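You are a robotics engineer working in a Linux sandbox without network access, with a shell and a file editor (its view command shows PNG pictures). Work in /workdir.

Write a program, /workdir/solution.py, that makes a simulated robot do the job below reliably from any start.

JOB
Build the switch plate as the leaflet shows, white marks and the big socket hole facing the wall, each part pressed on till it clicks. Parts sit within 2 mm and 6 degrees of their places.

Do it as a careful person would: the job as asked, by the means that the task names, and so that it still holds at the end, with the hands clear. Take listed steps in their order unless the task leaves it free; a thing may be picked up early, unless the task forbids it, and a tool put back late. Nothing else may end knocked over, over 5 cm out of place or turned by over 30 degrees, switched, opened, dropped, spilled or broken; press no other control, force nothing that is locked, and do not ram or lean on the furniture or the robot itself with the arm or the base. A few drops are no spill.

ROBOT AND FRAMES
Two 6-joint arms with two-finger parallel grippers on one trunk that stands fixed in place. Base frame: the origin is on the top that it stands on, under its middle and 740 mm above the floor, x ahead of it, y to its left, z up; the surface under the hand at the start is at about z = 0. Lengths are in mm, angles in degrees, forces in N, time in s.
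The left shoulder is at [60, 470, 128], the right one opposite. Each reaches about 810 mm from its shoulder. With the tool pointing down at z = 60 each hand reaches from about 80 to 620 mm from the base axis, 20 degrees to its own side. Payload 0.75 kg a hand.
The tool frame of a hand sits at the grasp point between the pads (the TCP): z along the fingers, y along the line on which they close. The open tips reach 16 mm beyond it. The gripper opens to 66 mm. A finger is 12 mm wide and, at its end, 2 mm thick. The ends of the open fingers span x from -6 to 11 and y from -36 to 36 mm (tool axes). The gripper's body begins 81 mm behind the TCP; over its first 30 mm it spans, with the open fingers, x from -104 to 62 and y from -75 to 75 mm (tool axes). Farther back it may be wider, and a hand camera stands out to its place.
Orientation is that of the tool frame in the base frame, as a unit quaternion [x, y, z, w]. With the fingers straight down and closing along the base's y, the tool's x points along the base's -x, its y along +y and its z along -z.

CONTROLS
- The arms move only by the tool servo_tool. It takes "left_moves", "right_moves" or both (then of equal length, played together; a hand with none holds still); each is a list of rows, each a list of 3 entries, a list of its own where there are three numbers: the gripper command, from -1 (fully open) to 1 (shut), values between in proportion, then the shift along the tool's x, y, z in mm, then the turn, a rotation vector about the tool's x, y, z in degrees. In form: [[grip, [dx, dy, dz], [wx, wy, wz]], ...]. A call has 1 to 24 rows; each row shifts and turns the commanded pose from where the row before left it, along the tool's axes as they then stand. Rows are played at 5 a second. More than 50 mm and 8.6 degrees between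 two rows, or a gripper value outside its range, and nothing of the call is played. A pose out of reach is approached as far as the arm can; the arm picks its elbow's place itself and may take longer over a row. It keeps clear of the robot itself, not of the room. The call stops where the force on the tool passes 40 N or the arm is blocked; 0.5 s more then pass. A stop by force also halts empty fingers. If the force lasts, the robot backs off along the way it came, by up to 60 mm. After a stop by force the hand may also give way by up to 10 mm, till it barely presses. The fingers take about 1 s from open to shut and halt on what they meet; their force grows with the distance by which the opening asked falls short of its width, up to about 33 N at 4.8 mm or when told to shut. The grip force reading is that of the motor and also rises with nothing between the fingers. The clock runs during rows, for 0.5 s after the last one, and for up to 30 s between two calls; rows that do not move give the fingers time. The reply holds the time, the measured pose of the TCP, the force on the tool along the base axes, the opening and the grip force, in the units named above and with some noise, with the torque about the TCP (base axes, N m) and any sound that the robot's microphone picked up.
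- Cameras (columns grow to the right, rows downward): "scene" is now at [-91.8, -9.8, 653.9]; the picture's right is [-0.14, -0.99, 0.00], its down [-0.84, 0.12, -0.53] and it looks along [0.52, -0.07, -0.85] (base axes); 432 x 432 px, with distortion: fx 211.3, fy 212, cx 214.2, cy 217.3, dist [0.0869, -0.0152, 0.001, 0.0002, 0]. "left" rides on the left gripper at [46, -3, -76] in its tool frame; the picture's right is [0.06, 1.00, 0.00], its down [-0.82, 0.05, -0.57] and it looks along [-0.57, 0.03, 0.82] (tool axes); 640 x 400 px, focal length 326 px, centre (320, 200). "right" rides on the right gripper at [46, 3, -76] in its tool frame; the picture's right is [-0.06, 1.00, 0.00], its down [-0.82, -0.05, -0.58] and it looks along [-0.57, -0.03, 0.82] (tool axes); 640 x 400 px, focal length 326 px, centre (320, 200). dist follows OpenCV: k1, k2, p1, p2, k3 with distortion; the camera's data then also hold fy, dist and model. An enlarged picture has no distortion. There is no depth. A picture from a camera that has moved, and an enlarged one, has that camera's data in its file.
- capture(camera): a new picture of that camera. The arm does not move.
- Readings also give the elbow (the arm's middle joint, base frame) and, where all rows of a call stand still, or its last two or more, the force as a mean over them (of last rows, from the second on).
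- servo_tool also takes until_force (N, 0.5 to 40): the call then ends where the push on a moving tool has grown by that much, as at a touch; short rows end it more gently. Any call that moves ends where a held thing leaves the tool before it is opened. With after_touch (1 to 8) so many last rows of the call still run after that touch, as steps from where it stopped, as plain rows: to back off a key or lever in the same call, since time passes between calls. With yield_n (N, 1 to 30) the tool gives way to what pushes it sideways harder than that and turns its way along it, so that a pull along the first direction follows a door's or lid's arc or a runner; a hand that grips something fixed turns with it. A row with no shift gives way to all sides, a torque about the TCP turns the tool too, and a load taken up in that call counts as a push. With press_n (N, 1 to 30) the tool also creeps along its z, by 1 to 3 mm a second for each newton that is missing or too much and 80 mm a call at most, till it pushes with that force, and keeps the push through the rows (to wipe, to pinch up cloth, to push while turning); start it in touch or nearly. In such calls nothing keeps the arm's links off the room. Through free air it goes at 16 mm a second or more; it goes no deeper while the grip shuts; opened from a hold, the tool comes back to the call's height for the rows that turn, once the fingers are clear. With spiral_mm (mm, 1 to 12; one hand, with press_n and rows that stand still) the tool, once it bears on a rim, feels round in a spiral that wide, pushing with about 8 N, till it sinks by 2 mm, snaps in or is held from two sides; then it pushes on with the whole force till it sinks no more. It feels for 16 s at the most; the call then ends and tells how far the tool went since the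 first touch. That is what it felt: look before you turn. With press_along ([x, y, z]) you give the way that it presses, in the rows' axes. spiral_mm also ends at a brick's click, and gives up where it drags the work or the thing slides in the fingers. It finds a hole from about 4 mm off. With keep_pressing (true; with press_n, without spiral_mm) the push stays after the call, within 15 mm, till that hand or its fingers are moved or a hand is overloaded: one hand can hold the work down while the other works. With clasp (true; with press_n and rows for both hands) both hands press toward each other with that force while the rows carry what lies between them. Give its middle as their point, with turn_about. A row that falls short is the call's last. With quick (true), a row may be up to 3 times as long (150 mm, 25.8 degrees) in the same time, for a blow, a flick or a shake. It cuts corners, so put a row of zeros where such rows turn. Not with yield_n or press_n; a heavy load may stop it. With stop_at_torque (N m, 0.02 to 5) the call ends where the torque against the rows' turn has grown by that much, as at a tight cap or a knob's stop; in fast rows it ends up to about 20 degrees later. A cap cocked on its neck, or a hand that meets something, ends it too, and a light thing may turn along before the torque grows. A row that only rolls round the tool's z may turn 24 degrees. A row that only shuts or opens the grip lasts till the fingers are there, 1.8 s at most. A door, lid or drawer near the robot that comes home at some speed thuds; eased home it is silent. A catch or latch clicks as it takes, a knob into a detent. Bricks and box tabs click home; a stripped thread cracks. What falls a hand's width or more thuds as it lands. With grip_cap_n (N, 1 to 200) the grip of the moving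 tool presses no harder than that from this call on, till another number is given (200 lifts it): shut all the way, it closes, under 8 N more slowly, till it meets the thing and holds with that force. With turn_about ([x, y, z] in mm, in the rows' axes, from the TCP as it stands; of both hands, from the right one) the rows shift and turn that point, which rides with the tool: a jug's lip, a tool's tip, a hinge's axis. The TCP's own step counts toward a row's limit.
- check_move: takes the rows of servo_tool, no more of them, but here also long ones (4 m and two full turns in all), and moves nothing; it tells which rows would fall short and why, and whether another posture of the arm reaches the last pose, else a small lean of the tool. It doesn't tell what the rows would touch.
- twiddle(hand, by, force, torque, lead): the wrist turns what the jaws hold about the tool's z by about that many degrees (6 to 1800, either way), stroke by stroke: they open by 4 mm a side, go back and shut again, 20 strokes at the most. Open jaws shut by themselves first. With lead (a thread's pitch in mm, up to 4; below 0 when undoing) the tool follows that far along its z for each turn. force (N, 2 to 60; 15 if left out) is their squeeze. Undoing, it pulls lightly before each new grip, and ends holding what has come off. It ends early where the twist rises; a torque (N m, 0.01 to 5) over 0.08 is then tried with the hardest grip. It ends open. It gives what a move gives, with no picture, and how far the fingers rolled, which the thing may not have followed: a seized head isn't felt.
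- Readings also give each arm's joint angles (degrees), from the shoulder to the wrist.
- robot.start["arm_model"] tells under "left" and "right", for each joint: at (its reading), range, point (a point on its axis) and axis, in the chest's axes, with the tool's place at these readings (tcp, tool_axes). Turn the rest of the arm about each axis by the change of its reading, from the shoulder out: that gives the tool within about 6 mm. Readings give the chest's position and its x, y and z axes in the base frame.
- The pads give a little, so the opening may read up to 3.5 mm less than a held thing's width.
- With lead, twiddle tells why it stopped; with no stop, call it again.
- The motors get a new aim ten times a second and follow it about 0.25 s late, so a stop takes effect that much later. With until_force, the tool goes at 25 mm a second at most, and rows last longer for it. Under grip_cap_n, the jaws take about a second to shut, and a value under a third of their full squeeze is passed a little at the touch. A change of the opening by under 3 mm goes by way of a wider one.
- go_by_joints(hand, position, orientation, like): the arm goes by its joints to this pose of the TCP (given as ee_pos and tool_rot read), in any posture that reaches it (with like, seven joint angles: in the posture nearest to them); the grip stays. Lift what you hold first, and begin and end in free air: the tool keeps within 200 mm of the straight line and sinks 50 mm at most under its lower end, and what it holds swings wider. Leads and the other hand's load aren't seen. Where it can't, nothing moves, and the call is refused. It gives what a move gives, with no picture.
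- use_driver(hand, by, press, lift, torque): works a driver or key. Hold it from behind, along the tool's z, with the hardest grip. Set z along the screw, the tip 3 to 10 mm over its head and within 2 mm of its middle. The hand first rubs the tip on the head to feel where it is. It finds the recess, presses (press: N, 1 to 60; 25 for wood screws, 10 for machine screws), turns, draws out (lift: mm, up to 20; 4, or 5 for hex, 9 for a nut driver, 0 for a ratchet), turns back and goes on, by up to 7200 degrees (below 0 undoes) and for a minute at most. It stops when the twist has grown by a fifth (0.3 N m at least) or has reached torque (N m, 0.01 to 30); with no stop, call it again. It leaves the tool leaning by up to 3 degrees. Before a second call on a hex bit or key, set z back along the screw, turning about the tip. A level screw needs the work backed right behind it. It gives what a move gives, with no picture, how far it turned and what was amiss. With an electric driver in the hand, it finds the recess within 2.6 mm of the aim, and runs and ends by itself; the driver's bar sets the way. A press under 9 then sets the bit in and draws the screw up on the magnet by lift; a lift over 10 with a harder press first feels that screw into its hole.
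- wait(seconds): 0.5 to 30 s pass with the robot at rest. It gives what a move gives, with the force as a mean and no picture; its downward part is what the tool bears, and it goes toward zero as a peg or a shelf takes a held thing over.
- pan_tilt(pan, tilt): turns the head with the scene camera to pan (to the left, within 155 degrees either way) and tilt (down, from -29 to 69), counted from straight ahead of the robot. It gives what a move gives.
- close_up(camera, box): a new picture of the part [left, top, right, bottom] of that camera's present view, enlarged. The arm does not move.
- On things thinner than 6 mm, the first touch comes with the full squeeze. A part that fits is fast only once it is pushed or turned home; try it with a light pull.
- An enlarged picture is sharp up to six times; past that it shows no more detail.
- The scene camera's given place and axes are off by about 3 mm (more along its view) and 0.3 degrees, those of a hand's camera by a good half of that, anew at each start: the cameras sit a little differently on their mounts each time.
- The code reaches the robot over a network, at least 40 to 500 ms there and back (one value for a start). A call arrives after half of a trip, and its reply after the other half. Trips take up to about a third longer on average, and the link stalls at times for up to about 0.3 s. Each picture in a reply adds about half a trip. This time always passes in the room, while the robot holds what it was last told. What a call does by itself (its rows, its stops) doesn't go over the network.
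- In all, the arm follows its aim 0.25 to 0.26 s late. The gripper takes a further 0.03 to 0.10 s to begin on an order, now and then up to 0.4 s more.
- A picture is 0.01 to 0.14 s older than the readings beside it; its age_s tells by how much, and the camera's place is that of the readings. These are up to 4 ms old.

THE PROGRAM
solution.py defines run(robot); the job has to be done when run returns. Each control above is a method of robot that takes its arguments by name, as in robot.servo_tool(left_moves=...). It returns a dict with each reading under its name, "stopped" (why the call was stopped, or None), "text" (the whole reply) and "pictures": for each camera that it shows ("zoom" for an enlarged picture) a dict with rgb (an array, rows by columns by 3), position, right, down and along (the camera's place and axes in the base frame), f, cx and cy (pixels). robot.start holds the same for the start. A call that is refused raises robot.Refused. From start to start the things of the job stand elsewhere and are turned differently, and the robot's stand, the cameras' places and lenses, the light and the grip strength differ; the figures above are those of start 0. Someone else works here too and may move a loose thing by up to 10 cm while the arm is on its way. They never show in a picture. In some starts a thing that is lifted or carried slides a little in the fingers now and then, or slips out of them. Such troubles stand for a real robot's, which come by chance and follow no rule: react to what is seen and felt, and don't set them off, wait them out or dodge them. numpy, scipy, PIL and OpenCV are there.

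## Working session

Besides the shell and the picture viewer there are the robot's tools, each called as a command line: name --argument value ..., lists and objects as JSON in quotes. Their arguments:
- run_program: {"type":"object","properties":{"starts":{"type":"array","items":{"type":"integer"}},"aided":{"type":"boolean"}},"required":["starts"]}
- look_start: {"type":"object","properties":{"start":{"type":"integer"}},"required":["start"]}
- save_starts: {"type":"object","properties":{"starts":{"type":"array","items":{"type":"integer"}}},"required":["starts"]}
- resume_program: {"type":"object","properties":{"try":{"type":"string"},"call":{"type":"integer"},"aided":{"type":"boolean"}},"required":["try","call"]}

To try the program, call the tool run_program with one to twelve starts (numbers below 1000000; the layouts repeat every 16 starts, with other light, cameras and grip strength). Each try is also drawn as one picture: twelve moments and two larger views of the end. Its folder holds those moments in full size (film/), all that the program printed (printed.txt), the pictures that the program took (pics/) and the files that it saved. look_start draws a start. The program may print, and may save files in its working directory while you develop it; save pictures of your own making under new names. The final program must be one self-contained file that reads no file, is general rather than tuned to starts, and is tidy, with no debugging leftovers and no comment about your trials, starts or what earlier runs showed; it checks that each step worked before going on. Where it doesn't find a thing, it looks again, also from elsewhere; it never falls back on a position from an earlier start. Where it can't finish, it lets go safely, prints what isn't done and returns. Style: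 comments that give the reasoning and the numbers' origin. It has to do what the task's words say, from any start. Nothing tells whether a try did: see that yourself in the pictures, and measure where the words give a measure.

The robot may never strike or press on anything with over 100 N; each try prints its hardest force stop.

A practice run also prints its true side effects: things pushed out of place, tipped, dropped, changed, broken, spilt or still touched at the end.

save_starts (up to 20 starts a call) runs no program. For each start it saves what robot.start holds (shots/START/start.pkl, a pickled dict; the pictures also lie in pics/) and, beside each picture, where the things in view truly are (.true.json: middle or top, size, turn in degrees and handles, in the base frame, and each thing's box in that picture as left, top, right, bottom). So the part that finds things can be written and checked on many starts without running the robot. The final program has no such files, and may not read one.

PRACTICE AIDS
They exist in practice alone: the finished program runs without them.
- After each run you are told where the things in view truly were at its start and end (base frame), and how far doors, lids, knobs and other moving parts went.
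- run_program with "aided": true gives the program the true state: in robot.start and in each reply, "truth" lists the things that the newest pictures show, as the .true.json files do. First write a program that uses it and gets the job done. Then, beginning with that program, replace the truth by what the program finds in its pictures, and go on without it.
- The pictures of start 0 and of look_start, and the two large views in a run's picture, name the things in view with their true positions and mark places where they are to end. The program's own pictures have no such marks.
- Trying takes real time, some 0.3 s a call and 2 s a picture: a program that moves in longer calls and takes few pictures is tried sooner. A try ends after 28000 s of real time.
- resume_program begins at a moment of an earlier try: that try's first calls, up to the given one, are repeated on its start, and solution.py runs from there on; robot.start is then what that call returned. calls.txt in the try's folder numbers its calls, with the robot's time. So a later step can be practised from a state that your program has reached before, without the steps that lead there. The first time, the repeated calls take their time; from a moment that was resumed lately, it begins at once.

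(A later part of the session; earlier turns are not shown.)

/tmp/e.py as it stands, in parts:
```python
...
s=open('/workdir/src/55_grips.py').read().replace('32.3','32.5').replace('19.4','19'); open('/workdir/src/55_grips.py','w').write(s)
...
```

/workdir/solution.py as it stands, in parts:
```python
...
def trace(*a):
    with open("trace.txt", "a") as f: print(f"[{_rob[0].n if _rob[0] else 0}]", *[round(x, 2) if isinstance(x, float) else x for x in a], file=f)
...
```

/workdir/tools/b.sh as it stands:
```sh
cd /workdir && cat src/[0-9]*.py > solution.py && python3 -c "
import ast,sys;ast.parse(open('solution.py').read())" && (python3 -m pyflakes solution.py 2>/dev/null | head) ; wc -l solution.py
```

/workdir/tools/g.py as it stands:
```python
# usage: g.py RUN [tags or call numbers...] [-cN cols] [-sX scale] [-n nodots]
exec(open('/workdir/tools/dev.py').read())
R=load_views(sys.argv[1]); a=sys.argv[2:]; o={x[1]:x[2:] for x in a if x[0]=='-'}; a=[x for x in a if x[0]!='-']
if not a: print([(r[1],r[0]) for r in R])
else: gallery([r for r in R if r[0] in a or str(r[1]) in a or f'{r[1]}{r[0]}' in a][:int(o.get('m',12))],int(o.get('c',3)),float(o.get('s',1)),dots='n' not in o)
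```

run_program --starts '[1,2,3,4,5,6,7,8]' --aided true

```text
start 1: the program ran to its end; ended at 1131 s after 802 calls; force stops 0; side effects: none; picture: runs/018_start1/film.png
truly, at the start (base frame, mm): socket module middle [503.0, 162.0, 18.0], turned -174.0 degrees; red switch module middle [448.0, -356.0, 19.0], turned 42.0 degrees; blue switch module middle [170.0, 203.0, 19.0], turned -3.0 degrees; fan regulator module middle [247.0, -474.0, 23.0], turned 167.0 degrees; black switch module middle [352.0, 140.0, 19.0], turned -42.0 degrees; black switch module middle [223.0, -348.0, 19.0], turned 52.0 degrees; fan knob middle [355.0, 46.0, 8.0], turned 94.0 degrees; cover plate middle [479.0, -13.0, 19.0], turned 77.0 degrees; cover rest middle [498.0, -143.0, 8.0], turned -88.0 degrees; parts bin middle [670.0, 350.0, 63.0], turned -90.0 degrees; switch plate leaflet middle [671.0, -160.0, 133.0], turned -92.0 degrees
truly, at the end (base frame, mm): socket module middle [340.0, -82.0, 41.0], turned -90.0 degrees; red switch module middle [340.0, -116.0, 41.0], turned -90.0 degrees; blue switch module middle [340.0, -139.0, 41.0], turned -90.0 degrees; fan regulator module middle [340.0, -172.0, 45.0], turned -90.0 degrees; black switch module middle [340.0, -229.0, 41.0], turned -90.0 degrees; black switch module middle [340.0, -206.0, 41.0], turned -90.0 degrees; fan knob middle [340.0, -172.0, 66.0], turned -91.0 degrees; cover plate middle [340.0, -150.0, 51.0], turned 90.0 degrees
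the knob isn't where it was
the knob can't be taken that way

start 2: the program ran to its end; ended at 888 s after 713 calls; force stops 0; side effects: none; picture: runs/018_start2/film.png
truly, at the start (base frame, mm): socket module middle [577.0, 148.0, 18.0], turned 81.0 degrees; red switch module middle [495.0, -282.0, 19.0], turned 138.0 degrees; blue switch module middle [206.0, 91.0, 19.0], turned 9.0 degrees; fan regulator module middle [453.0, -420.0, 23.0], turned 2.0 degrees; black switch module middle [197.0, -125.0, 19.0], turned 9.0 degrees; black switch module middle [355.0, -429.0, 19.0], turned -156.0 degrees; fan knob middle [327.0, 125.0, 8.0], turned -70.0 degrees; cover plate middle [480.0, -50.0, 20.0], turned 97.0 degrees; cover rest middle [524.0, -73.0, 8.0], turned -88.0 degrees; switch plate leaflet middle [721.0, -148.0, 133.0], turned -87.0 degrees
truly, at the end (base frame, mm): socket module middle [390.0, -82.0, 40.0], turned -90.0 degrees; red switch module middle [390.0, -116.0, 41.0], turned -90.0 degrees; blue switch module middle [390.0, -139.0, 41.0], turned -90.0 degrees; fan regulator module middle [390.0, -172.0, 45.0], turned -90.0 degrees; black switch module middle [390.0, -206.0, 41.0], turned -90.0 degrees; black switch module middle [390.0, -229.0, 41.0], turned -90.0 degrees; fan knob middle [390.0, -172.0, 66.0], turned -91.0 degrees; cover plate middle [390.0, -150.0, 52.0], turned 90.0 degrees
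the knob isn't where it was
the hand's camera doesn't find the frame
no hand can get at the cover
no hand can get at the cover

start 3: the program ran to its end; ended at 984 s after 689 calls; force stops 0; side effects: none; picture: runs/018_start3/film.png
truly, at the start (base frame, mm): socket module middle [400.0, 104.0, 18.0], turned -37.0 degrees; red switch module middle [78.0, -237.0, 19.0], turned 108.0 degrees; blue switch module middle [139.0, 36.0, 19.0], turned -47.0 degrees; fan regulator module middle [343.0, -409.0, 23.0], turned -38.0 degrees; black switch module middle [99.0, -174.0, 19.0], turned 90.0 degrees; black switch module middle [224.0, -506.0, 19.0], turned -6.0 degrees; fan knob middle [169.0, 101.0, 8.0], turned 149.0 degrees; cover plate middle [443.0, -96.0, 21.0], turned -96.0 degrees; cover rest middle [443.0, -96.0, 8.0], turned -96.0 degrees; switch plate leaflet middle [622.0, -143.0, 133.0], turned -89.0 degrees; parts bin middle [620.0, 350.0, 63.0], turned -90.0 degrees
truly, at the end (base frame, mm): socket module middle [290.0, -82.0, 40.0], turned -90.0 degrees; red switch module middle [290.0, -116.0, 41.0], turned -90.0 degrees; blue switch module middle [290.0, -139.0, 41.0], turned -90.0 degrees; fan regulator module middle [290.0, -172.0, 45.0], turned -90.0 degrees; black switch module middle [290.0, -206.0, 41.0], turned -90.0 degrees; black switch module middle [290.0, -229.0, 41.0], turned -90.0 degrees; fan knob middle [290.0, -172.0, 66.0], turned -89.0 degrees; cover plate middle [290.0, -150.0, 51.0], turned 90.0 degrees; parts bin middle [620.0, 350.0, 63.0], turned -90.0 degrees; insulating tape middle [620.0, -600.0, 10.0], turned -90.0 degrees
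the socket isn't where it was

start 4: the program ran to its end; ended at 948 s after 666 calls; force stops 0; side effects: none; picture: runs/018_start4/film.png
truly, at the start (base frame, mm): socket module middle [485.0, 82.0, 18.0], turned -52.0 degrees; red switch module middle [573.0, -486.0, 19.0], turned -63.0 degrees; blue switch module middle [184.0, -69.0, 19.0], turned -126.0 degrees; fan regulator module middle [253.0, -172.0, 23.0], turned -102.0 degrees; black switch module middle [484.0, 207.0, 19.0], turned 116.0 degrees; black switch module middle [310.0, -386.0, 19.0], turned 15.0 degrees; fan knob middle [285.0, 95.0, 8.0], turned -35.0 degrees; cover plate middle [490.0, -99.0, 19.0], turned -91.0 degrees; cover rest middle [534.0, -154.0, 8.0], turned -90.0 degrees; switch plate leaflet middle [711.0, -169.0, 133.0], turned -85.0 degrees
truly, at the end (base frame, mm): socket module middle [390.0, -82.0, 40.0], turned -90.0 degrees; red switch module middle [390.0, -116.0, 41.0], turned -90.0 degrees; blue switch module middle [390.0, -139.0, 41.0], turned -90.0 degrees; fan regulator module middle [390.0, -172.0, 45.0], turned -90.0 degrees; black switch module middle [390.0, -229.0, 41.0], turned -90.0 degrees; black switch module middle [390.0, -206.0, 41.0], turned -90.0 degrees; fan knob middle [157.0, 51.0, 8.0], turned -100.0 degrees; cover plate middle [490.0, -99.0, 19.0], turned -91.0 degrees
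the knob can't be taken that way
the knob can't be taken that way
the knob can't be taken that way

start 5: the program ran to its end; ended at 466 s after 326 calls; force stops 0; side effects: none; picture: runs/018_start5/film.png
truly, at the start (base frame, mm): socket module middle [640.0, 178.0, 18.0], turned 167.0 degrees; red switch module middle [361.0, -275.0, 19.0], turned 118.0 degrees; blue switch module middle [276.0, 107.0, 19.0], turned -81.0 degrees; fan regulator module middle [329.0, -364.0, 23.0], turned -9.0 degrees; black switch module middle [553.0, 65.0, 19.0], turned 119.0 degrees; black switch module middle [400.0, -427.0, 19.0], turned 120.0 degrees; fan knob middle [334.0, 246.0, 8.0], turned 166.0 degrees; cover plate middle [534.0, -112.0, 21.0], turned -93.0 degrees; cover rest middle [534.0, -112.0, 8.0], turned -93.0 degrees; switch plate leaflet middle [699.0, -146.0, 133.0], turned -90.0 degrees
truly, at the end (base frame, mm): socket module middle [390.0, -32.0, 40.0], turned -90.0 degrees; red switch module middle [390.0, -66.0, 51.0], turned -90.0 degrees; blue switch module middle [276.0, 107.0, 19.0], turned -81.0 degrees; fan regulator module middle [329.0, -364.0, 23.0], turned -9.0 degrees; black switch module middle [553.0, 65.0, 19.0], turned 119.0 degrees; black switch module middle [400.0, -427.0, 19.0], turned 120.0 degrees; fan knob middle [334.0, 246.0, 8.0], turned 166.0 degrees; cover plate middle [534.0, -112.0, 21.0], turned -93.0 degrees
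the red switch isn't in its place
the red switch is nowhere to be seen
the red switch is nowhere to be seen

start 6: the program ran to its end; ended at 1068 s after 676 calls; force stops 0; side effects: none; picture: runs/018_start6/film.png
truly, at the start (base frame, mm): socket module middle [440.0, 111.0, 18.0], turned -50.0 degrees; red switch module middle [398.0, -367.0, 19.0], turned 102.0 degrees; blue switch module middle [206.0, -198.0, 19.0], turned -76.0 degrees; fan regulator module middle [233.0, -348.0, 23.0], turned -38.0 degrees; black switch module middle [193.0, -88.0, 19.0], turned -15.0 degrees; black switch module middle [401.0, -451.0, 19.0], turned 124.0 degrees; fan knob middle [326.0, 200.0, 8.0], turned 149.0 degrees; cover plate middle [481.0, -100.0, 17.0], turned 81.0 degrees; cover rest middle [483.0, -147.0, 8.0], turned -93.0 degrees; switch plate leaflet middle [663.0, -95.0, 133.0], turned -89.0 degrees
truly, at the end (base frame, mm): socket module middle [340.0, -82.0, 40.0], turned -90.0 degrees; red switch module middle [340.0, -116.0, 41.0], turned -90.0 degrees; blue switch module middle [340.0, -138.0, 42.0], turned -90.0 degrees; fan regulator module middle [340.0, -172.0, 45.0], turned -90.0 degrees; black switch module middle [340.0, -206.0, 41.0], turned -90.0 degrees; black switch module middle [340.0, -229.0, 42.0], turned -90.0 degrees; fan knob middle [340.0, -172.0, 66.0], turned -91.0 degrees; cover plate middle [340.0, -150.0, 51.0], turned 90.0 degrees

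start 7: the program ran to its end; ended at 1326 s after 746 calls; force stops 0; side effects: none; picture: runs/018_start7/film.png
truly, at the start (base frame, mm): socket module middle [118.0, 85.0, 18.0], turned -3.0 degrees; red switch module middle [196.0, -157.0, 19.0], turned 133.0 degrees; blue switch module middle [516.0, 78.0, 19.0], turned 47.0 degrees; fan regulator module middle [504.0, -349.0, 23.0], turned 69.0 degrees; black switch module middle [250.0, 230.0, 19.0], turned 109.0 degrees; black switch module middle [294.0, -267.0, 19.0], turned 96.0 degrees; fan knob middle [192.0, 9.0, 8.0], turned -45.0 degrees; cover plate middle [504.0, -109.0, 21.0], turned -99.0 degrees; cover rest middle [524.0, -99.0, 8.0], turned -90.0 degrees; switch plate leaflet middle [713.0, -72.0, 133.0], turned -95.0 degrees
truly, at the end (base frame, mm): socket module middle [390.0, -32.0, 40.0], turned -90.0 degrees; red switch module middle [390.0, -66.0, 41.0], turned -90.0 degrees; blue switch module middle [390.0, -89.0, 41.0], turned -90.0 degrees; fan regulator module middle [390.0, -122.0, 45.0], turned -90.0 degrees; black switch module middle [390.0, -178.0, 41.0], turned -90.0 degrees; black switch module middle [390.0, -156.0, 41.0], turned -90.0 degrees; fan knob middle [390.0, -122.0, 66.0], turned -90.0 degrees; cover plate middle [390.0, -100.0, 52.0], turned 90.0 degrees
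the blue switch isn't where it was
the cover has slipped
the hand's camera doesn't find the frame
no hand can get at the cover

start 8: the program ran to its end; ended at 866 s after 688 calls; force stops 0; side effects: none; picture: runs/018_start8/film.png
truly, at the start (base frame, mm): socket module middle [474.0, 62.0, 18.0], turned 53.0 degrees; red switch module middle [286.0, -542.0, 19.0], turned 139.0 degrees; blue switch module middle [455.0, 203.0, 19.0], turned 92.0 degrees; fan regulator module middle [553.0, -370.0, 23.0], turned 68.0 degrees; black switch module middle [267.0, -67.0, 19.0], turned -104.0 degrees; black switch module middle [413.0, -464.0, 19.0], turned -65.0 degrees; fan knob middle [402.0, 64.0, 8.0], turned -146.0 degrees; cover plate middle [310.0, -283.0, 12.0], turned 126.0 degrees; cover rest middle [535.0, -150.0, 8.0], turned -90.0 degrees; switch plate leaflet middle [732.0, -202.0, 133.0], turned -90.0 degrees
truly, at the end (base frame, mm): socket module middle [390.0, -82.0, 40.0], turned -90.0 degrees; red switch module middle [390.0, -116.0, 41.0], turned -90.0 degrees; blue switch module middle [390.0, -139.0, 41.0], turned -90.0 degrees; fan regulator module middle [390.0, -172.0, 45.0], turned -90.0 degrees; black switch module middle [390.0, -206.0, 41.0], turned -90.0 degrees; black switch module middle [390.0, -229.0, 41.0], turned -90.0 degrees; fan knob middle [390.0, -173.0, 66.0], turned -93.0 degrees; cover plate middle [233.0, -309.0, 5.0], turned 131.0 degrees
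no hand can get at the cover
no hand can get at the cover
no hand can get at the cover
```

```bash
cd /workdir && cat > tools/s.sh <<'E'
# summary of runs: s.sh 018
for d in /workdir/runs/$1*; do echo "## $(basename $d)"; grep -E "TROUBLE|CAUGHT|== relay|DONE.*False|>>" $d/trace.txt | grep -v "None \['heard: snap'\]" | cut -c1-${2:-170}; done
E
sh tools/s.sh 018
```

```text
## 018_start1
[46] == relay socket left 0 [ 160.    0.    0.   -0.   -0. -100.]
[74] == relay socket left 0 [ 160.    0.    0.   -0.   -0. -100.]
[172]   >> servo_tool None ['heard: pop']
[261] == relay blue switch left 0 [ 160.    0.    0.   -0.   -0. -100.]
[516] == relay black switch left 0 [ 160.    0.    0.   -0.   -0. -100.]
[631] TROUBLE the knob isn't where it was
[641] TROUBLE the knob can't be taken that way
[647] == relay knob left 0 [ 160.    0.    0.   -0.   -0. -100.]
## 018_start2
[47] == relay socket left 15 [160. -25.   0.   0.   0.   0.]
[75] == relay socket left 15 [160. -25.   0.   0.   0.   0.]
[558] == relay knob left 0 [ 160.   50.    0.   -0.   -0. -100.]
[563] TROUBLE the knob isn't where it was
[672] TROUBLE the hand's camera doesn't find the frame
[694] TROUBLE no hand can get at the cover
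[713] TROUBLE no hand can get at the cover
## 018_start3
[46] == relay socket left 0 [ 135.  -75.    0.   -0.   -0. -100.]
[76] == relay socket left 0 [ 135.  -75.    0.   -0.   -0. -100.]
[83] TROUBLE the socket isn't where it was
[90] == relay socket left 0 [ 135.  -75.    0.   -0.   -0. -100.]
## 018_start4
[47] == relay socket left 15 [160.  50.   0.   0.   0. -80.]
[76] == relay socket left 0 [ 185.   50.    0.   -0.   -0. -120.]
[472] == relay black switch left 0 [ 160.    0.    0.   -0.   -0. -100.]
[579] == relay knob left 0 [ 160.   50.    0.   -0.   -0. -100.]
[614] TROUBLE the knob can't be taken that way
[621] == relay knob left 0 [ 160.   50.    0.   -0.   -0. -100.]
[651] TROUBLE the knob can't be taken that way
[661] TROUBLE the knob can't be taken that way
## 018_start5
[47] == relay socket left 30 [ 210.  -25.    0.   -0.   -0. -160.]
[76] == relay socket left 30 [ 210.  -25.    0.   -0.   -0. -160.]
[168]   >> servo_tool None ['heard: pop']
[238] TROUBLE the red switch isn't in its place
[280] TROUBLE the red switch is nowhere to be seen
[326] TROUBLE the red switch is nowhere to be seen
## 018_start6
[49] == relay socket left 0 [ 160.   25.    0.   -0.   -0. -100.]
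[78] == relay socket left 0 [ 160.   25.    0.   -0.   -0. -100.]
[520] == relay knob left 0 [ 160.   50.    0.   -0.   -0. -100.]
## 018_start7
[206] == relay blue switch left 15 [135. -75.   0.   0.   0.   0.]
[235] == relay blue switch left 15 [135. -75.   0.   0.   0.   0.]
[265] TROUBLE the blue switch isn't where it was
[496] == relay black switch left 0 [135. -75.   0.   0.   0. -80.]
[684] TROUBLE the cover has slipped
[725] TROUBLE the hand's camera doesn't find the frame
[746] TROUBLE no hand can get at the cover
## 018_start8
[47] == relay socket left 15 [160. -25.   0.   0.   0.   0.]
[75] == relay socket left 15 [160. -25.   0.   0.   0.   0.]
[241] == relay blue switch left 0 [160.   0.   0.   0.   0. -80.]
[623] CAUGHT (0, 0)
[651] CAUGHT (0, 0)
[686] TROUBLE no hand can get at the cover
[687] TROUBLE no hand can get at the cover
[688] TROUBLE no hand can get at the cover
```

```bash
cd /workdir && cat > tools/t.sh <<'E'
# t.sh RUN from to [exclude-regex]
awk -v a=$2 -v b=$3 -F'[][]' '$2+0>=a && $2+0<=b' /workdir/runs/$1/trace.txt | grep -vE "${4:-zzzz}" | cut -c1-200
E
sh tools/t.sh 018_start1 160 182 "settle"; echo; sh tools/t.sh 018_start5 156 178 settle; echo;  sh tools/t.sh 018_start5 214 240 settle
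```

```text
[160]   sink [-0.14 -0.07 24.14 -0.78 -1.34 -0.17] 0.63 2.28
[161]   sink [-0.05 -0.18 23.84 -0.81 -1.32 -0.19] 0.81 2.98
[162]   sink [-0.42  0.38 22.83 -0.71 -1.19 -0.11] 0.93 3.52
[163]   sink [ 0.53 -0.33 19.44 -0.92 -1.49 -0.11] 0.84 1.56
[164]   sink [ 0.58 -0.06 17.74 -1.   -1.6  -0.14] 0.78 1.78
[165]   sink [ 0.51 -0.19 16.84 -1.05 -1.67 -0.12] 0.84 2.11
[166]   sink [ 0.38 -0.22 16.43 -1.11 -1.6  -0.17] 0.98 2.68
[167]   sink [ 0.35 -0.21 14.93 -1.08 -1.57 -0.17] 1.09 3.82
[169] seat 0.7 43 [ 0.85  0.66 -0.49 -0.04  0.05  0.03] REL [-0.84 -0.61 17.43  0.04 -0.05 -0.03]
[169] inspect socket 1.0 [ 0.74  0.11  0.83  0.19 -0.33  0.1 ]
[170] regrip [-0.17 -0.53 28.63] 43.4
[171]   >> servo_tool None ['heard: snap']
[171]   press 9 [ 0.2   0.1  -1.1   0.22 -0.03 -0.09] [5.4 7.4 8.1]
[172]   >> servo_tool None ['heard: pop']
[176] seat 0.81 81 [ 1.16  0.36 -0.58 -0.01  0.02  0.07] REL [-1.16 -0.28  3.56  0.01 -0.02 -0.07]
[176] inspect socket 1.0 [ 0.78 -0.25  0.9   0.13 -0.31 -0.15]
[176] DONE socket True [ 0.78 -0.25  0.9   0.13 -0.31 -0.15]
[179] survey [('regulator', array([ 252., -483.])), ('blue switch', array([176., 199.])), ('black switch', array([359., 135.])), ('black switch', array([ 228., -357.])), ('knob', array([362.,  40.])),
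[179] == red switch 0
[182] sight red switch 0.94 [0.91 4.08 1.66 0.44 0.33 0.55] [ 456.42 -361.95    1.66] 0.55

[156]   sink [ 0.82 -0.81 10.16 -1.5  -1.88  0.08] 0.92 1.55
[158] seat 0.92 55 [ 1.14 -0.28 -0.62 -0.02  0.02  0.09] REL [-1.14  0.39 17.6   0.02 -0.02 -0.09]
[158] inspect socket 0.99 [ 0.01 -0.07  0.3   0.29 -0.13  0.26]
[166] regrip [ 0.16 -0.13 25.76] 43.1
[167]   >> servo_tool None ['heard: snap']
[167]   press 9 [ 0.2  -0.3  -1.2   0.04 -0.   -0.04] [8.6 9.6 6.5]
[168]   >> servo_tool None ['heard: pop']
[172] seat 0.8 77 [ 1.52 -0.54 -0.8   0.03  0.47  0.04] REL [-1.37  0.58  3.24 -0.03 -0.47 -0.04]
[172] inspect socket 0.96 [-0.13 -0.01 -0.14  0.06 -0.25 -0.12]
[172] DONE socket True [-0.13 -0.01 -0.14  0.06 -0.25 -0.12]
[175] survey [('cover', array([ 533., -105.])), ('regulator', array([ 326., -357.])), ('black switch', array([ 396., -418.])), ('red switch', array([ 358., -268.])), ('blue switch', array([272., 112.]
[175] == red switch 0
[178] sight red switch 0.87 [ 1.02 -0.14  1.93 -0.33 -0.56 -0.11] [ 358.61 -267.77    1.93] 0.65

[214]   sink [ 0.13 -0.36 24.39 -0.9  -0.95  0.34] 0.78 0.15
[215]   sink [ 0.29  0.23 23.11 -0.86 -1.07 -0.16] 0.78 0.87
[216]   sink [ 0.27  0.13 21.52 -0.87 -1.21 -0.01] 0.78 2.09
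[217]   sink [ 0.29  0.04 21.33 -0.86 -1.25  0.02] 0.94 4.26
[218]   sink [ 0.82 -0.74 17.44 -1.17 -1.61 -0.06] 0.7 2.13
[219]   sink [ 0.68 -0.42 17.14 -1.13 -1.56 -0.07] 0.84 3.06
[220]   sink [ 0.63 -0.   16.93 -1.09 -1.48 -0.12] 1.02 5.77
[221]   sink [ 1.07 -0.15 15.57 -1.02 -1.73 -0.01] 1.09 4.06
[223] seat 0.95 134 [ 1.07 -0.04 -0.46  0.01 -0.05  0.05] REL [-1.07  0.07 17.49 -0.01  0.05 -0.05]
[223] inspect red switch 0.89 [ 0.    0.08 16.03  3.14 -0.48  0.03]
[231] regrip [ 0.49  1.19 24.73] 43.4
[232]   press 9 [-0.6  -0.41 -2.91  0.05  0.08 -0.14] [7.2 9.  3.6]
[233]   >> servo_tool None ['heard: snap']
[233]   press 12 [-0.5  -0.6  -4.9   0.13 -0.   -0.06] [5.5 9.  6.3]
[238] seat 0.94 151 [ 0.88  0.   -0.53 -0.04  0.01  0.03] REL [-0.87  0.03  3.52  0.04 -0.01 -0.03]
[238] inspect red switch 0.43 [ 1.1   0.07  6.36 -0.35  2.35 -0.01]
[238] TROUBLE the red switch isn't in its place
```

```bash
cd /workdir
sh tools/t.sh 018_start1 625 641 "settle|sink"; echo; sh tools/t.sh 018_start4 600 661 "settle|sink|survey"; echo;  sh tools/t.sh 018_start2 556 566 "settle|sink";  sh tools/t.sh 018_start2 625 672 "settle|sink"; echo; sh tools/t.sh 018_start7 655 726 "settle|sink"; echo;  sh tools/t.sh 018_start8 595 688 "settle|sink"
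```

```text
[626] survey [('knob', array([362.,  40.])), ('cover', array([485., -20.]))] [array([ 668., -604.]), array([476., -79.]), array([ 493., -247.])]
[626] == knob 25
[629] sight knob 0.88 [ 1.59 -4.57  0.16 -0.94  0.06 -0.53] [363.26  35.86   0.16] 0.94
[631] sight knob 0.0 [  9.59  10.48   0.    -0.05  -0.64 -38.99] [372.85  46.34   0.16] 0.94
[631] TROUBLE the knob isn't where it was
[638] survey [('cover', array([485., -20.])), ('knob', array([422.,  36.]))] [array([ 668., -604.]), array([476., -79.]), array([ 493., -247.])]
[638] == knob 35
[641] sight knob 0.94 [ 0.93 -4.23  0.15 -0.68  0.14 -0.24] [422.93  31.83   0.15] 0.69
[641] TROUBLE the knob can't be taken that way

[603] down [ 1.74  1.26  0.52  0.38 -0.5   0.04]
[610] == knob 0
[614] sight knob 0.92 [ 1.89 -3.25 -2.7   0.71  0.44  1.15] [160.94  44.23  -2.7 ] 0.84
[614] TROUBLE the knob can't be taken that way
[621] == relay knob left 0 [ 160.   50.    0.   -0.   -0. -100.]
[624] sight knob 0.91 [-0.26  4.39  3.98 -1.38 -0.33 -1.43] [160.67  48.62   1.27] 0.68
[626] sight knob 0.95 [ 0.1  -0.17 -0.42 -0.03 -0.61  0.18] [160.78  48.45   0.85] 0.85
[631] at grip [ 0.05 -0.12 -0.24  0.01  0.2  -0.03]
[632] shut 26.3 [ 0.31 -0.24 -0.15  0.01  0.29 -0.11] 26.1
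[634] hold knob 0.94 26.3 [-0.2  -0.29 -0.25 -0.65  0.93 -0.52] tip [0.1  0.22 6.25]
[638] hold knob 0.94 26.3 [ 0.71  0.4  -0.74  0.4  -1.55 -0.37] tip [-0.42 -0.13  7.01]
[641] down [ 1.    0.56  2.05  0.1  -0.51  0.11]
[647] == knob 0
[651] sight knob 0.92 [ 0.55 -5.63 -2.63  0.4  -0.06  0.4 ] [160.55  44.37  -2.63] 0.4
[651] TROUBLE the knob can't be taken that way
[658] == knob 20
[661] sight knob 0.91 [ 0.54 -0.98 -0.53 -1.41 -0.19  0.17] [161.09  43.39  -3.16] 1.05
[661] TROUBLE the knob can't be taken that way

[558] survey [('knob', array([329., 120.])), ('cover', array([480., -56.]))] [array([ 701., -601.])]
[558] == relay knob left 0 [ 160.   50.    0.   -0.   -0. -100.]
[561] sight knob 0.89 [ 1.66 -1.49  1.85 -0.52 -0.35 -0.29] [330.85 118.87   1.85] 0.63
[563] sight knob 0.0 [  16.48    2.47    0.4     0.43   -0.85 -105.11] [347.33 121.34   2.25] 0.58
[563] TROUBLE the knob isn't where it was
[626] seat 0.99 91 [ 0.66  0.53  0.1  -0.27  0.22  0.08] REL [-0.72 -0.63  2.98  0.27 -0.22 -0.08]
[626] inspect knob 0.86 [ 0.13 -0.16  0.98  0.09  1.74 -1.47]
[626] DONE knob True [ 0.13 -0.16  0.98  0.09  1.74 -1.47]
[630] survey [('cover', array([480., -56.]))] [array([ 701., -601.])]
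[630] == cover 20
[633] sight cover 0.95 [ 3.44 -1.11 -4.46  0.17 -0.04  0.25] [483.08 -57.46  13.51] 3.46
[636] sight cover 0.94 [-0.02 -0.47  0.48  0.14  0.73 -0.  ] [483.06 -57.93  13.99] 2.72
[645] at grip [-1.33 -0.21 -1.26  0.    0.12  0.17]
[646] shut 18.2 [-0.98  0.23 -2.44 -0.21  0.32  0.19] 24.0
[648] hold cover 1.0 18.2 [-0.21  0.14 -1.45  0.68  0.06  0.11] tip [ 5.87 32.43  6.23]
[651] hold cover 0.98 18.2 [-0.03 -0.03 -0.06 -0.02 -0.01 -0.02] tip [ 5.89 32.46  6.29]
[652] seat 1.0 24 [ 0.67  0.47 -0.06 -0.19  0.02  0.05] REL [-1.88 -0.45 41.51 -0.15 -0.33  0.22]
[671] hold cover 0.91 18.2 [ 0.07 -0.02 -0.01  0.04  0.01 -0.06] tip [ 5.79 32.49  6.28]
[672] seat 0.0 0 [0. 0. 0. 0. 0. 0.] REL [ 0.25  0.23 17.51 -0.82 -0.27  0.06]
[672] TROUBLE the hand's camera doesn't find the frame

[657] seat 1.0 81 [ 0.77  0.49 -0.39  0.01  0.07  0.  ] REL [-0.8  -0.49  3.42 -0.01 -0.07 -0.  ]
[657] inspect knob 0.94 [ 0.15 -0.12  1.29  0.52  0.79 -0.67]
[657] DONE knob True [ 0.15 -0.12  1.29  0.52  0.79 -0.67]
[661] survey [('cover', array([ 504., -107.]))] [array([ 717., -547.])]
[661] == cover 0
[664] sight cover 0.95 [ 5.36 -0.21 -6.64 -0.07 -0.33  0.02] [ 509.61 -107.66   15.07] 0.24
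[672] sight cover 0.9 [-0.26 -0.22 -0.34  0.05 -0.03  0.17] [ 509.34 -107.88   14.73] 0.2
[681] at grip [ 0.06  0.15 -0.64 -0.2   0.06  0.05]
[682] shut 17.9 [-0.03  0.16 -0.54 -0.2   0.05 -0.26] 32.5
[684] hold cover 0.26 0.0 [-0.01  0.97  1.49  1.52 -1.38  1.07] tip [  6.45 -33.52   3.23]
[684] TROUBLE the cover has slipped
[691] survey [('cover', array([ 489., -102.]))] [array([ 717., -547.]), array([ 566., -201.])]
[691] == cover 0
[694] sight cover 0.97 [ 5.3   0.82 -6.74 -0.08 -0.16  0.09] [ 494.42 -101.34   15.2 ] 0.28
[702] sight cover 0.99 [-0.02 -0.5  -0.29 -0.15 -0.25  0.04] [ 494.41 -101.84   14.91] 0.47
[711] at grip [ 0.25  1.09 -1.89 -0.13  0.09  0.21]
[712] shut 17.9 [ 0.2  -0.72 -1.44  0.1  -0.18 -0.03] 32.7
[714] hold cover 0.99 17.9 [-0.11  0.03 -1.13 -0.12 -0.34  0.  ] tip [ 7.14 32.46  5.16]
[718] hold cover 0.98 17.9 [-0.11 -0.06 -0.15 -0.2   0.09 -0.03] tip [ 7.23 32.51  5.43]
[719] seat 0.95 20 [ 0.67  0.65  0.08  0.09 -0.06 -0.13] REL [ 2.57 -0.38 35.43 -1.19 -0.95  0.16]
[724] hold cover 1.0 17.9 [-0.05 -0.   -0.05 -0.05  0.01 -0.  ] tip [ 7.28 32.51  5.51]
[725] seat 0.0 0 [0. 0. 0. 0. 0. 0.] REL [ 1.4   0.72 16.16 -0.19 -0.31 -0.05]
[725] TROUBLE the hand's camera doesn't find the frame

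[606] hold knob 0.99 25.7 [ 0.    0.06 -0.01  0.26 -0.    0.17] tip [ 0.09 -0.04  7.01]
[607] seat 1.0 52 [ 0.76  0.23 -0.23 -0.   -0.25  0.06] REL [ 1.02 -1.27 15.09 -0.7  -0.72  0.55]
[623] CAUGHT (0, 0)
[626] hold knob 0.97 25.7 [ 0.27 -0.01  0.12 -0.17 -1.54  0.39] tip [ 0.   -0.05  6.9 ]
[627] seat 1.0 54 [ 0.86  0.29 -0.38  0.   -0.2   0.03] REL [-0.39  0.57 19.53 -1.78 -1.98  0.13]
[635] hold knob 0.97 25.7 [-0.04 -0.02 -0.02 -0.03  0.08  0.13] tip [ 0.03 -0.03  6.92]
[636] seat 1.0 55 [ 0.59  0.43 -0.29  0.06 -0.19  0.05] REL [ 0.9  -0.03 15.55 -0.36 -0.55  0.17]
[651] CAUGHT (0, 0)
[654] hold knob 0.96 25.7 [-0.06 -0.02 -0.04 -0.1  -0.06  0.08] tip [ 0.1  -0.02  6.96]
[655] seat 1.0 54 [ 0.82 -0.01 -0.44 -0.05 -0.21  0.1 ] REL [-0.65 -0.82 20.58 -1.65 -0.78  0.42]
[660] hold knob 0.97 25.7 [ 0.09  0.03  0.06  0.11 -0.06 -0.11] tip [ 0.01 -0.04  6.9 ]
[661] seat 1.0 55 [ 1.01  0.29 -0.28 -0.   -0.22  0.04] REL [ 2.11 -0.59 15.68 -0.5  -0.65 -0.03]
[676]   press 9 [-0.99 -0.45 -2.04 -0.45 -0.07  0.1 ] [4.6 2.9 4. ]
[677]   press 12 [-1.06 -0.82 -4.17 -0.32 -0.16 -0.22] [6.6 5.4 5.8]
[678]   >> servo_tool None ['heard: snap']
[678]   press 15 [-0.75 -0.48 -5.24 -0.14 -0.13 -0.02] [3.1 1.9 8. ]
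[683] seat 0.99 72 [ 0.86  0.25 -0.46  0.03 -0.31  0.09] REL [-0.77 -0.28  3.34 -0.03  0.31 -0.09]
[683] inspect knob 0.9 [ 0.18 -0.17 -0.48  0.08  0.04 -0.45]
[683] DONE knob True [ 0.18 -0.17 -0.48  0.08  0.04 -0.45]
[686] survey [('cover', array([ 232., -307.]))] [array([ 699., -586.])]
[686] TROUBLE no hand can get at the cover
[687] survey [('cover', array([ 232., -307.]))] [array([ 699., -586.])]
[687] TROUBLE no hand can get at the cover
[688] survey [('cover', array([ 232., -307.]))] [array([ 699., -586.])]
[688] TROUBLE no hand can get at the cover
```

```bash
cd /workdir && sh tools/t.sh 018_start8 607 678 "settle|hold|seat" | awk 'NR%2==0' | cut -c1-100; grep -h "at grip" runs/018*/trace.txt | tr -d '[]' | awk '{printf "%s,%s,%s  ", $4,$5,$6}'; echo; grep -h -B1 -A1 "heard: snap" runs/018*/trace.txt | grep -A1 heard | grep press | tr -d '[]' | awk '{printf "%s/%s ", $3,$NF}'; python3 tools/g.py 018_start8 606hold 660hold 683inspect -c3
```

```text
[608]   sink [ 0.38  0.28 15.24 -0.38 -0.6   0.29] 0.37 1.55
[610]   sink [-0.66 -0.05 14.85 -0.49 -0.32 -0.07] 0.71 2.83
[612]   sink [ 0.02 -0.44 12.39 -0.73 -0.57  0.21] 0.74 -0.3
[614]   sink [-0.05  0.12  9.99 -0.85 -0.69  0.15] 0.73 2.24
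[616]   sink [-0.62  0.57 10.08 -0.75 -0.54  0.06] 1.07 4.33
[618]   sink [-0.97  0.87  9.99 -0.76 -0.44  0.06] 1.35 9.96
[620]   sink [-1.11  1.06 10.1  -0.79 -0.36 -0.02] 1.67 10.91
[622]   sink [-1.97  1.71  9.5  -0.72 -0.06 -0.29] 1.95 16.77
[623] CAUGHT (0, 0)
[629]   sink [ 0.84  0.54 19.08 -0.16 -0.31  0.09] 0.42 1.3
[631]   sink [ 0.2   0.04 18.87 -0.15 -0.39  0.09] 0.56 1.87
[633]   sink [ 0.65 -0.06 16.96 -0.18 -0.54  0.08] 0.76 1.88
[636]   sink [ 0.9  -0.03 15.55 -0.36 -0.55  0.17] 0.4 1.15
[638]   sink [-0.7  -0.08 15.65 -0.24 -0.31  0.21] 0.72 1.93
[640]   sink [ 0.51 -0.23 13.18 -0.63 -0.62  0.02] 0.75 2.38
[642]   sink [ 0.32  0.27 11.38 -0.68 -0.68 -0.04] 0.83 2.02
[644]   sink [-0.74  0.04 10.24 -0.74 -0.41  0.44] 0.97 4.19
[646]   sink [-0.88  0.08 10.06 -0.91 -0.34  0.16] 1.25 7.78
[648]   sink [-1.27  0.37  9.97 -0.95 -0.18  0.01] 1.56 9.14
[650]   sink [-1.41  0.24 10.09 -1.03 -0.1  -0.07] 1.91 12.75
[651] CAUGHT (0, 0)
[657]   sink [ 0.6   0.26 18.15 -0.21 -0.3   0.13] 0.61 0.01
[659]   sink [ 1.31 -0.37 15.77 -0.56 -0.6   0.02] 0.69 1.36
[662]   sink [ 0.4   0.35 15.83 -0.18 -0.58 -0.  ] 0.38 1.03
[664]   sink [ 0.75 -0.46 15.18 -0.44 -0.55 -0.03] 0.69 -0.1
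[666]   sink [ 0.69 -0.28 13.39 -0.5  -0.67  0.24] 0.76 0.59
[668]   sink [ 0.53 -0.45 11.51 -0.7  -0.8   0.27] 0.65 0.6
[670]   sink [ 0.33  0.65 11.86 -0.48 -0.75 -0.03] 0.85 2.26
[672]   sink [-0.47  0.49 10.35 -0.43 -0.75 -0.11] 0.71 3.63
[674]   sink [ 0.07  0.05  6.74 -0.6  -0.93 -0.21] 0.76 4.4
[676]   press 9 [-0.99 -0.45 -2.04 -0.45 -0.07  0.1 ] [4.6 2.9 4. ]
[678]   >> servo_tool None ['heard: snap']
-0.22,-0.04,-0.32  -0.49,0.49,-0.38  -0.33,0.09,-0.3  0.12,-0.24,-0.51  -0.22,-0.04,-0.17  -0.18,0.45,-0.19  -0.47,0.34,0.25  -0.15,0.26,-0.73  -0.02,0.22,-0.47  -0.27,0.29,-0.27  -0.04,0.07,-0.24  1.16,-0.34,1.43  -0.4,-0.5,0.15  0.52,-0.28,-0.13  -0.04,0.18,-0.63  0.17,-0.28,0.19  -0.9,-0.03,-0.57  -0.01,-0.13,-0.17  -0.13,-0.07,-0.57  1.06,0.44,0.31  -1.33,-0.21,-1.26  0.,-0.39,0.14  0.,0.54,-0.18  0.44,-0.56,-0.6  -0.08,0.33,-0.19  0.21,-0.47,-0.4  -0.24,-0.02,-0.47  -0.61,-0.24,0.02  -0.35,-0.24,-2.45  -0.46,-0.54,-1.07  -0.2,-0.42,-0.69  -0.28,0.05,-0.55  -0.27,0.69,-0.87  0.45,1.06,-0.41  -0.24,-0.48,-0.22  0.09,-0.62,0.03  -0.08,-0.13,0.73  -0.4,0.33,-0.1  -0.34,-0.17,-0.54  0.05,-0.12,-0.24  0.37,-0.01,-0.6  0.08,-0.12,-0.2  0.15,-0.2,-0.18  -0.03,0.12,0.7  -0.04,0.06,-0.18  0.06,0.24,-0.54  -0.12,-0.18,-0.53  0.28,-0.51,0.46  0.08,-0.21,-0.54  0.01,-0.27,-0.15  0.39,-0.11,-0.32  0.43,-0.15,0.47  0.24,0.3,-0.82  0.28,-0.09,-5.12  0.15,0.95,-0.38  -0.38,0.31,-0.44  -0.03,-0.22,-0.25  0.13,-0.01,-0.39  0.24,-0.07,-0.02  0.21,-0.21,0.07  0.32,0.47,-0.07  0.22,-0.23,-0.46  0.06,0.15,-0.64  0.25,1.09,-1.89  -0.34,0.02,-1.18  -0.13,-0.39,-0.36  0.12,-0.08,-0.41  -0.29,-0.82,-0.86  -0.55,0.05,-0.25  -0.93,-0.66,-0.04  0.31,0.52,-0.12  0.04,-0.24,-0.64  0.08,-0.29,0.58  
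9/8.1 30/25.4 30/17.1 9/7.8 30/19.4 27/17.6 15/11.7 12/12. 9/5.2 27/15. 24/11.8 9/1.6 33/22.4 30/19.9 12/2.8 9/11.1 30/21.3 30/14.3 9/7.2 33/21.8 33/22. 15/13.5 18/20.4 12/13.6 24/14.5 27/19.4 12/5.2 30/16.5 30/18.1 9/6.5 12/6.3 9/10.2 27/18.2 24/16.9 9/0.3 27/17.1 33/20. 15/10.5 15/14.8 9/3.1 21/16.1 27/15.3 9/7.7 30/24.8 27/14. 12/5.7 9/11.4 27/19.4 24/18.5 9/8.5 27/22.1 27/12.9 15/8. 
```

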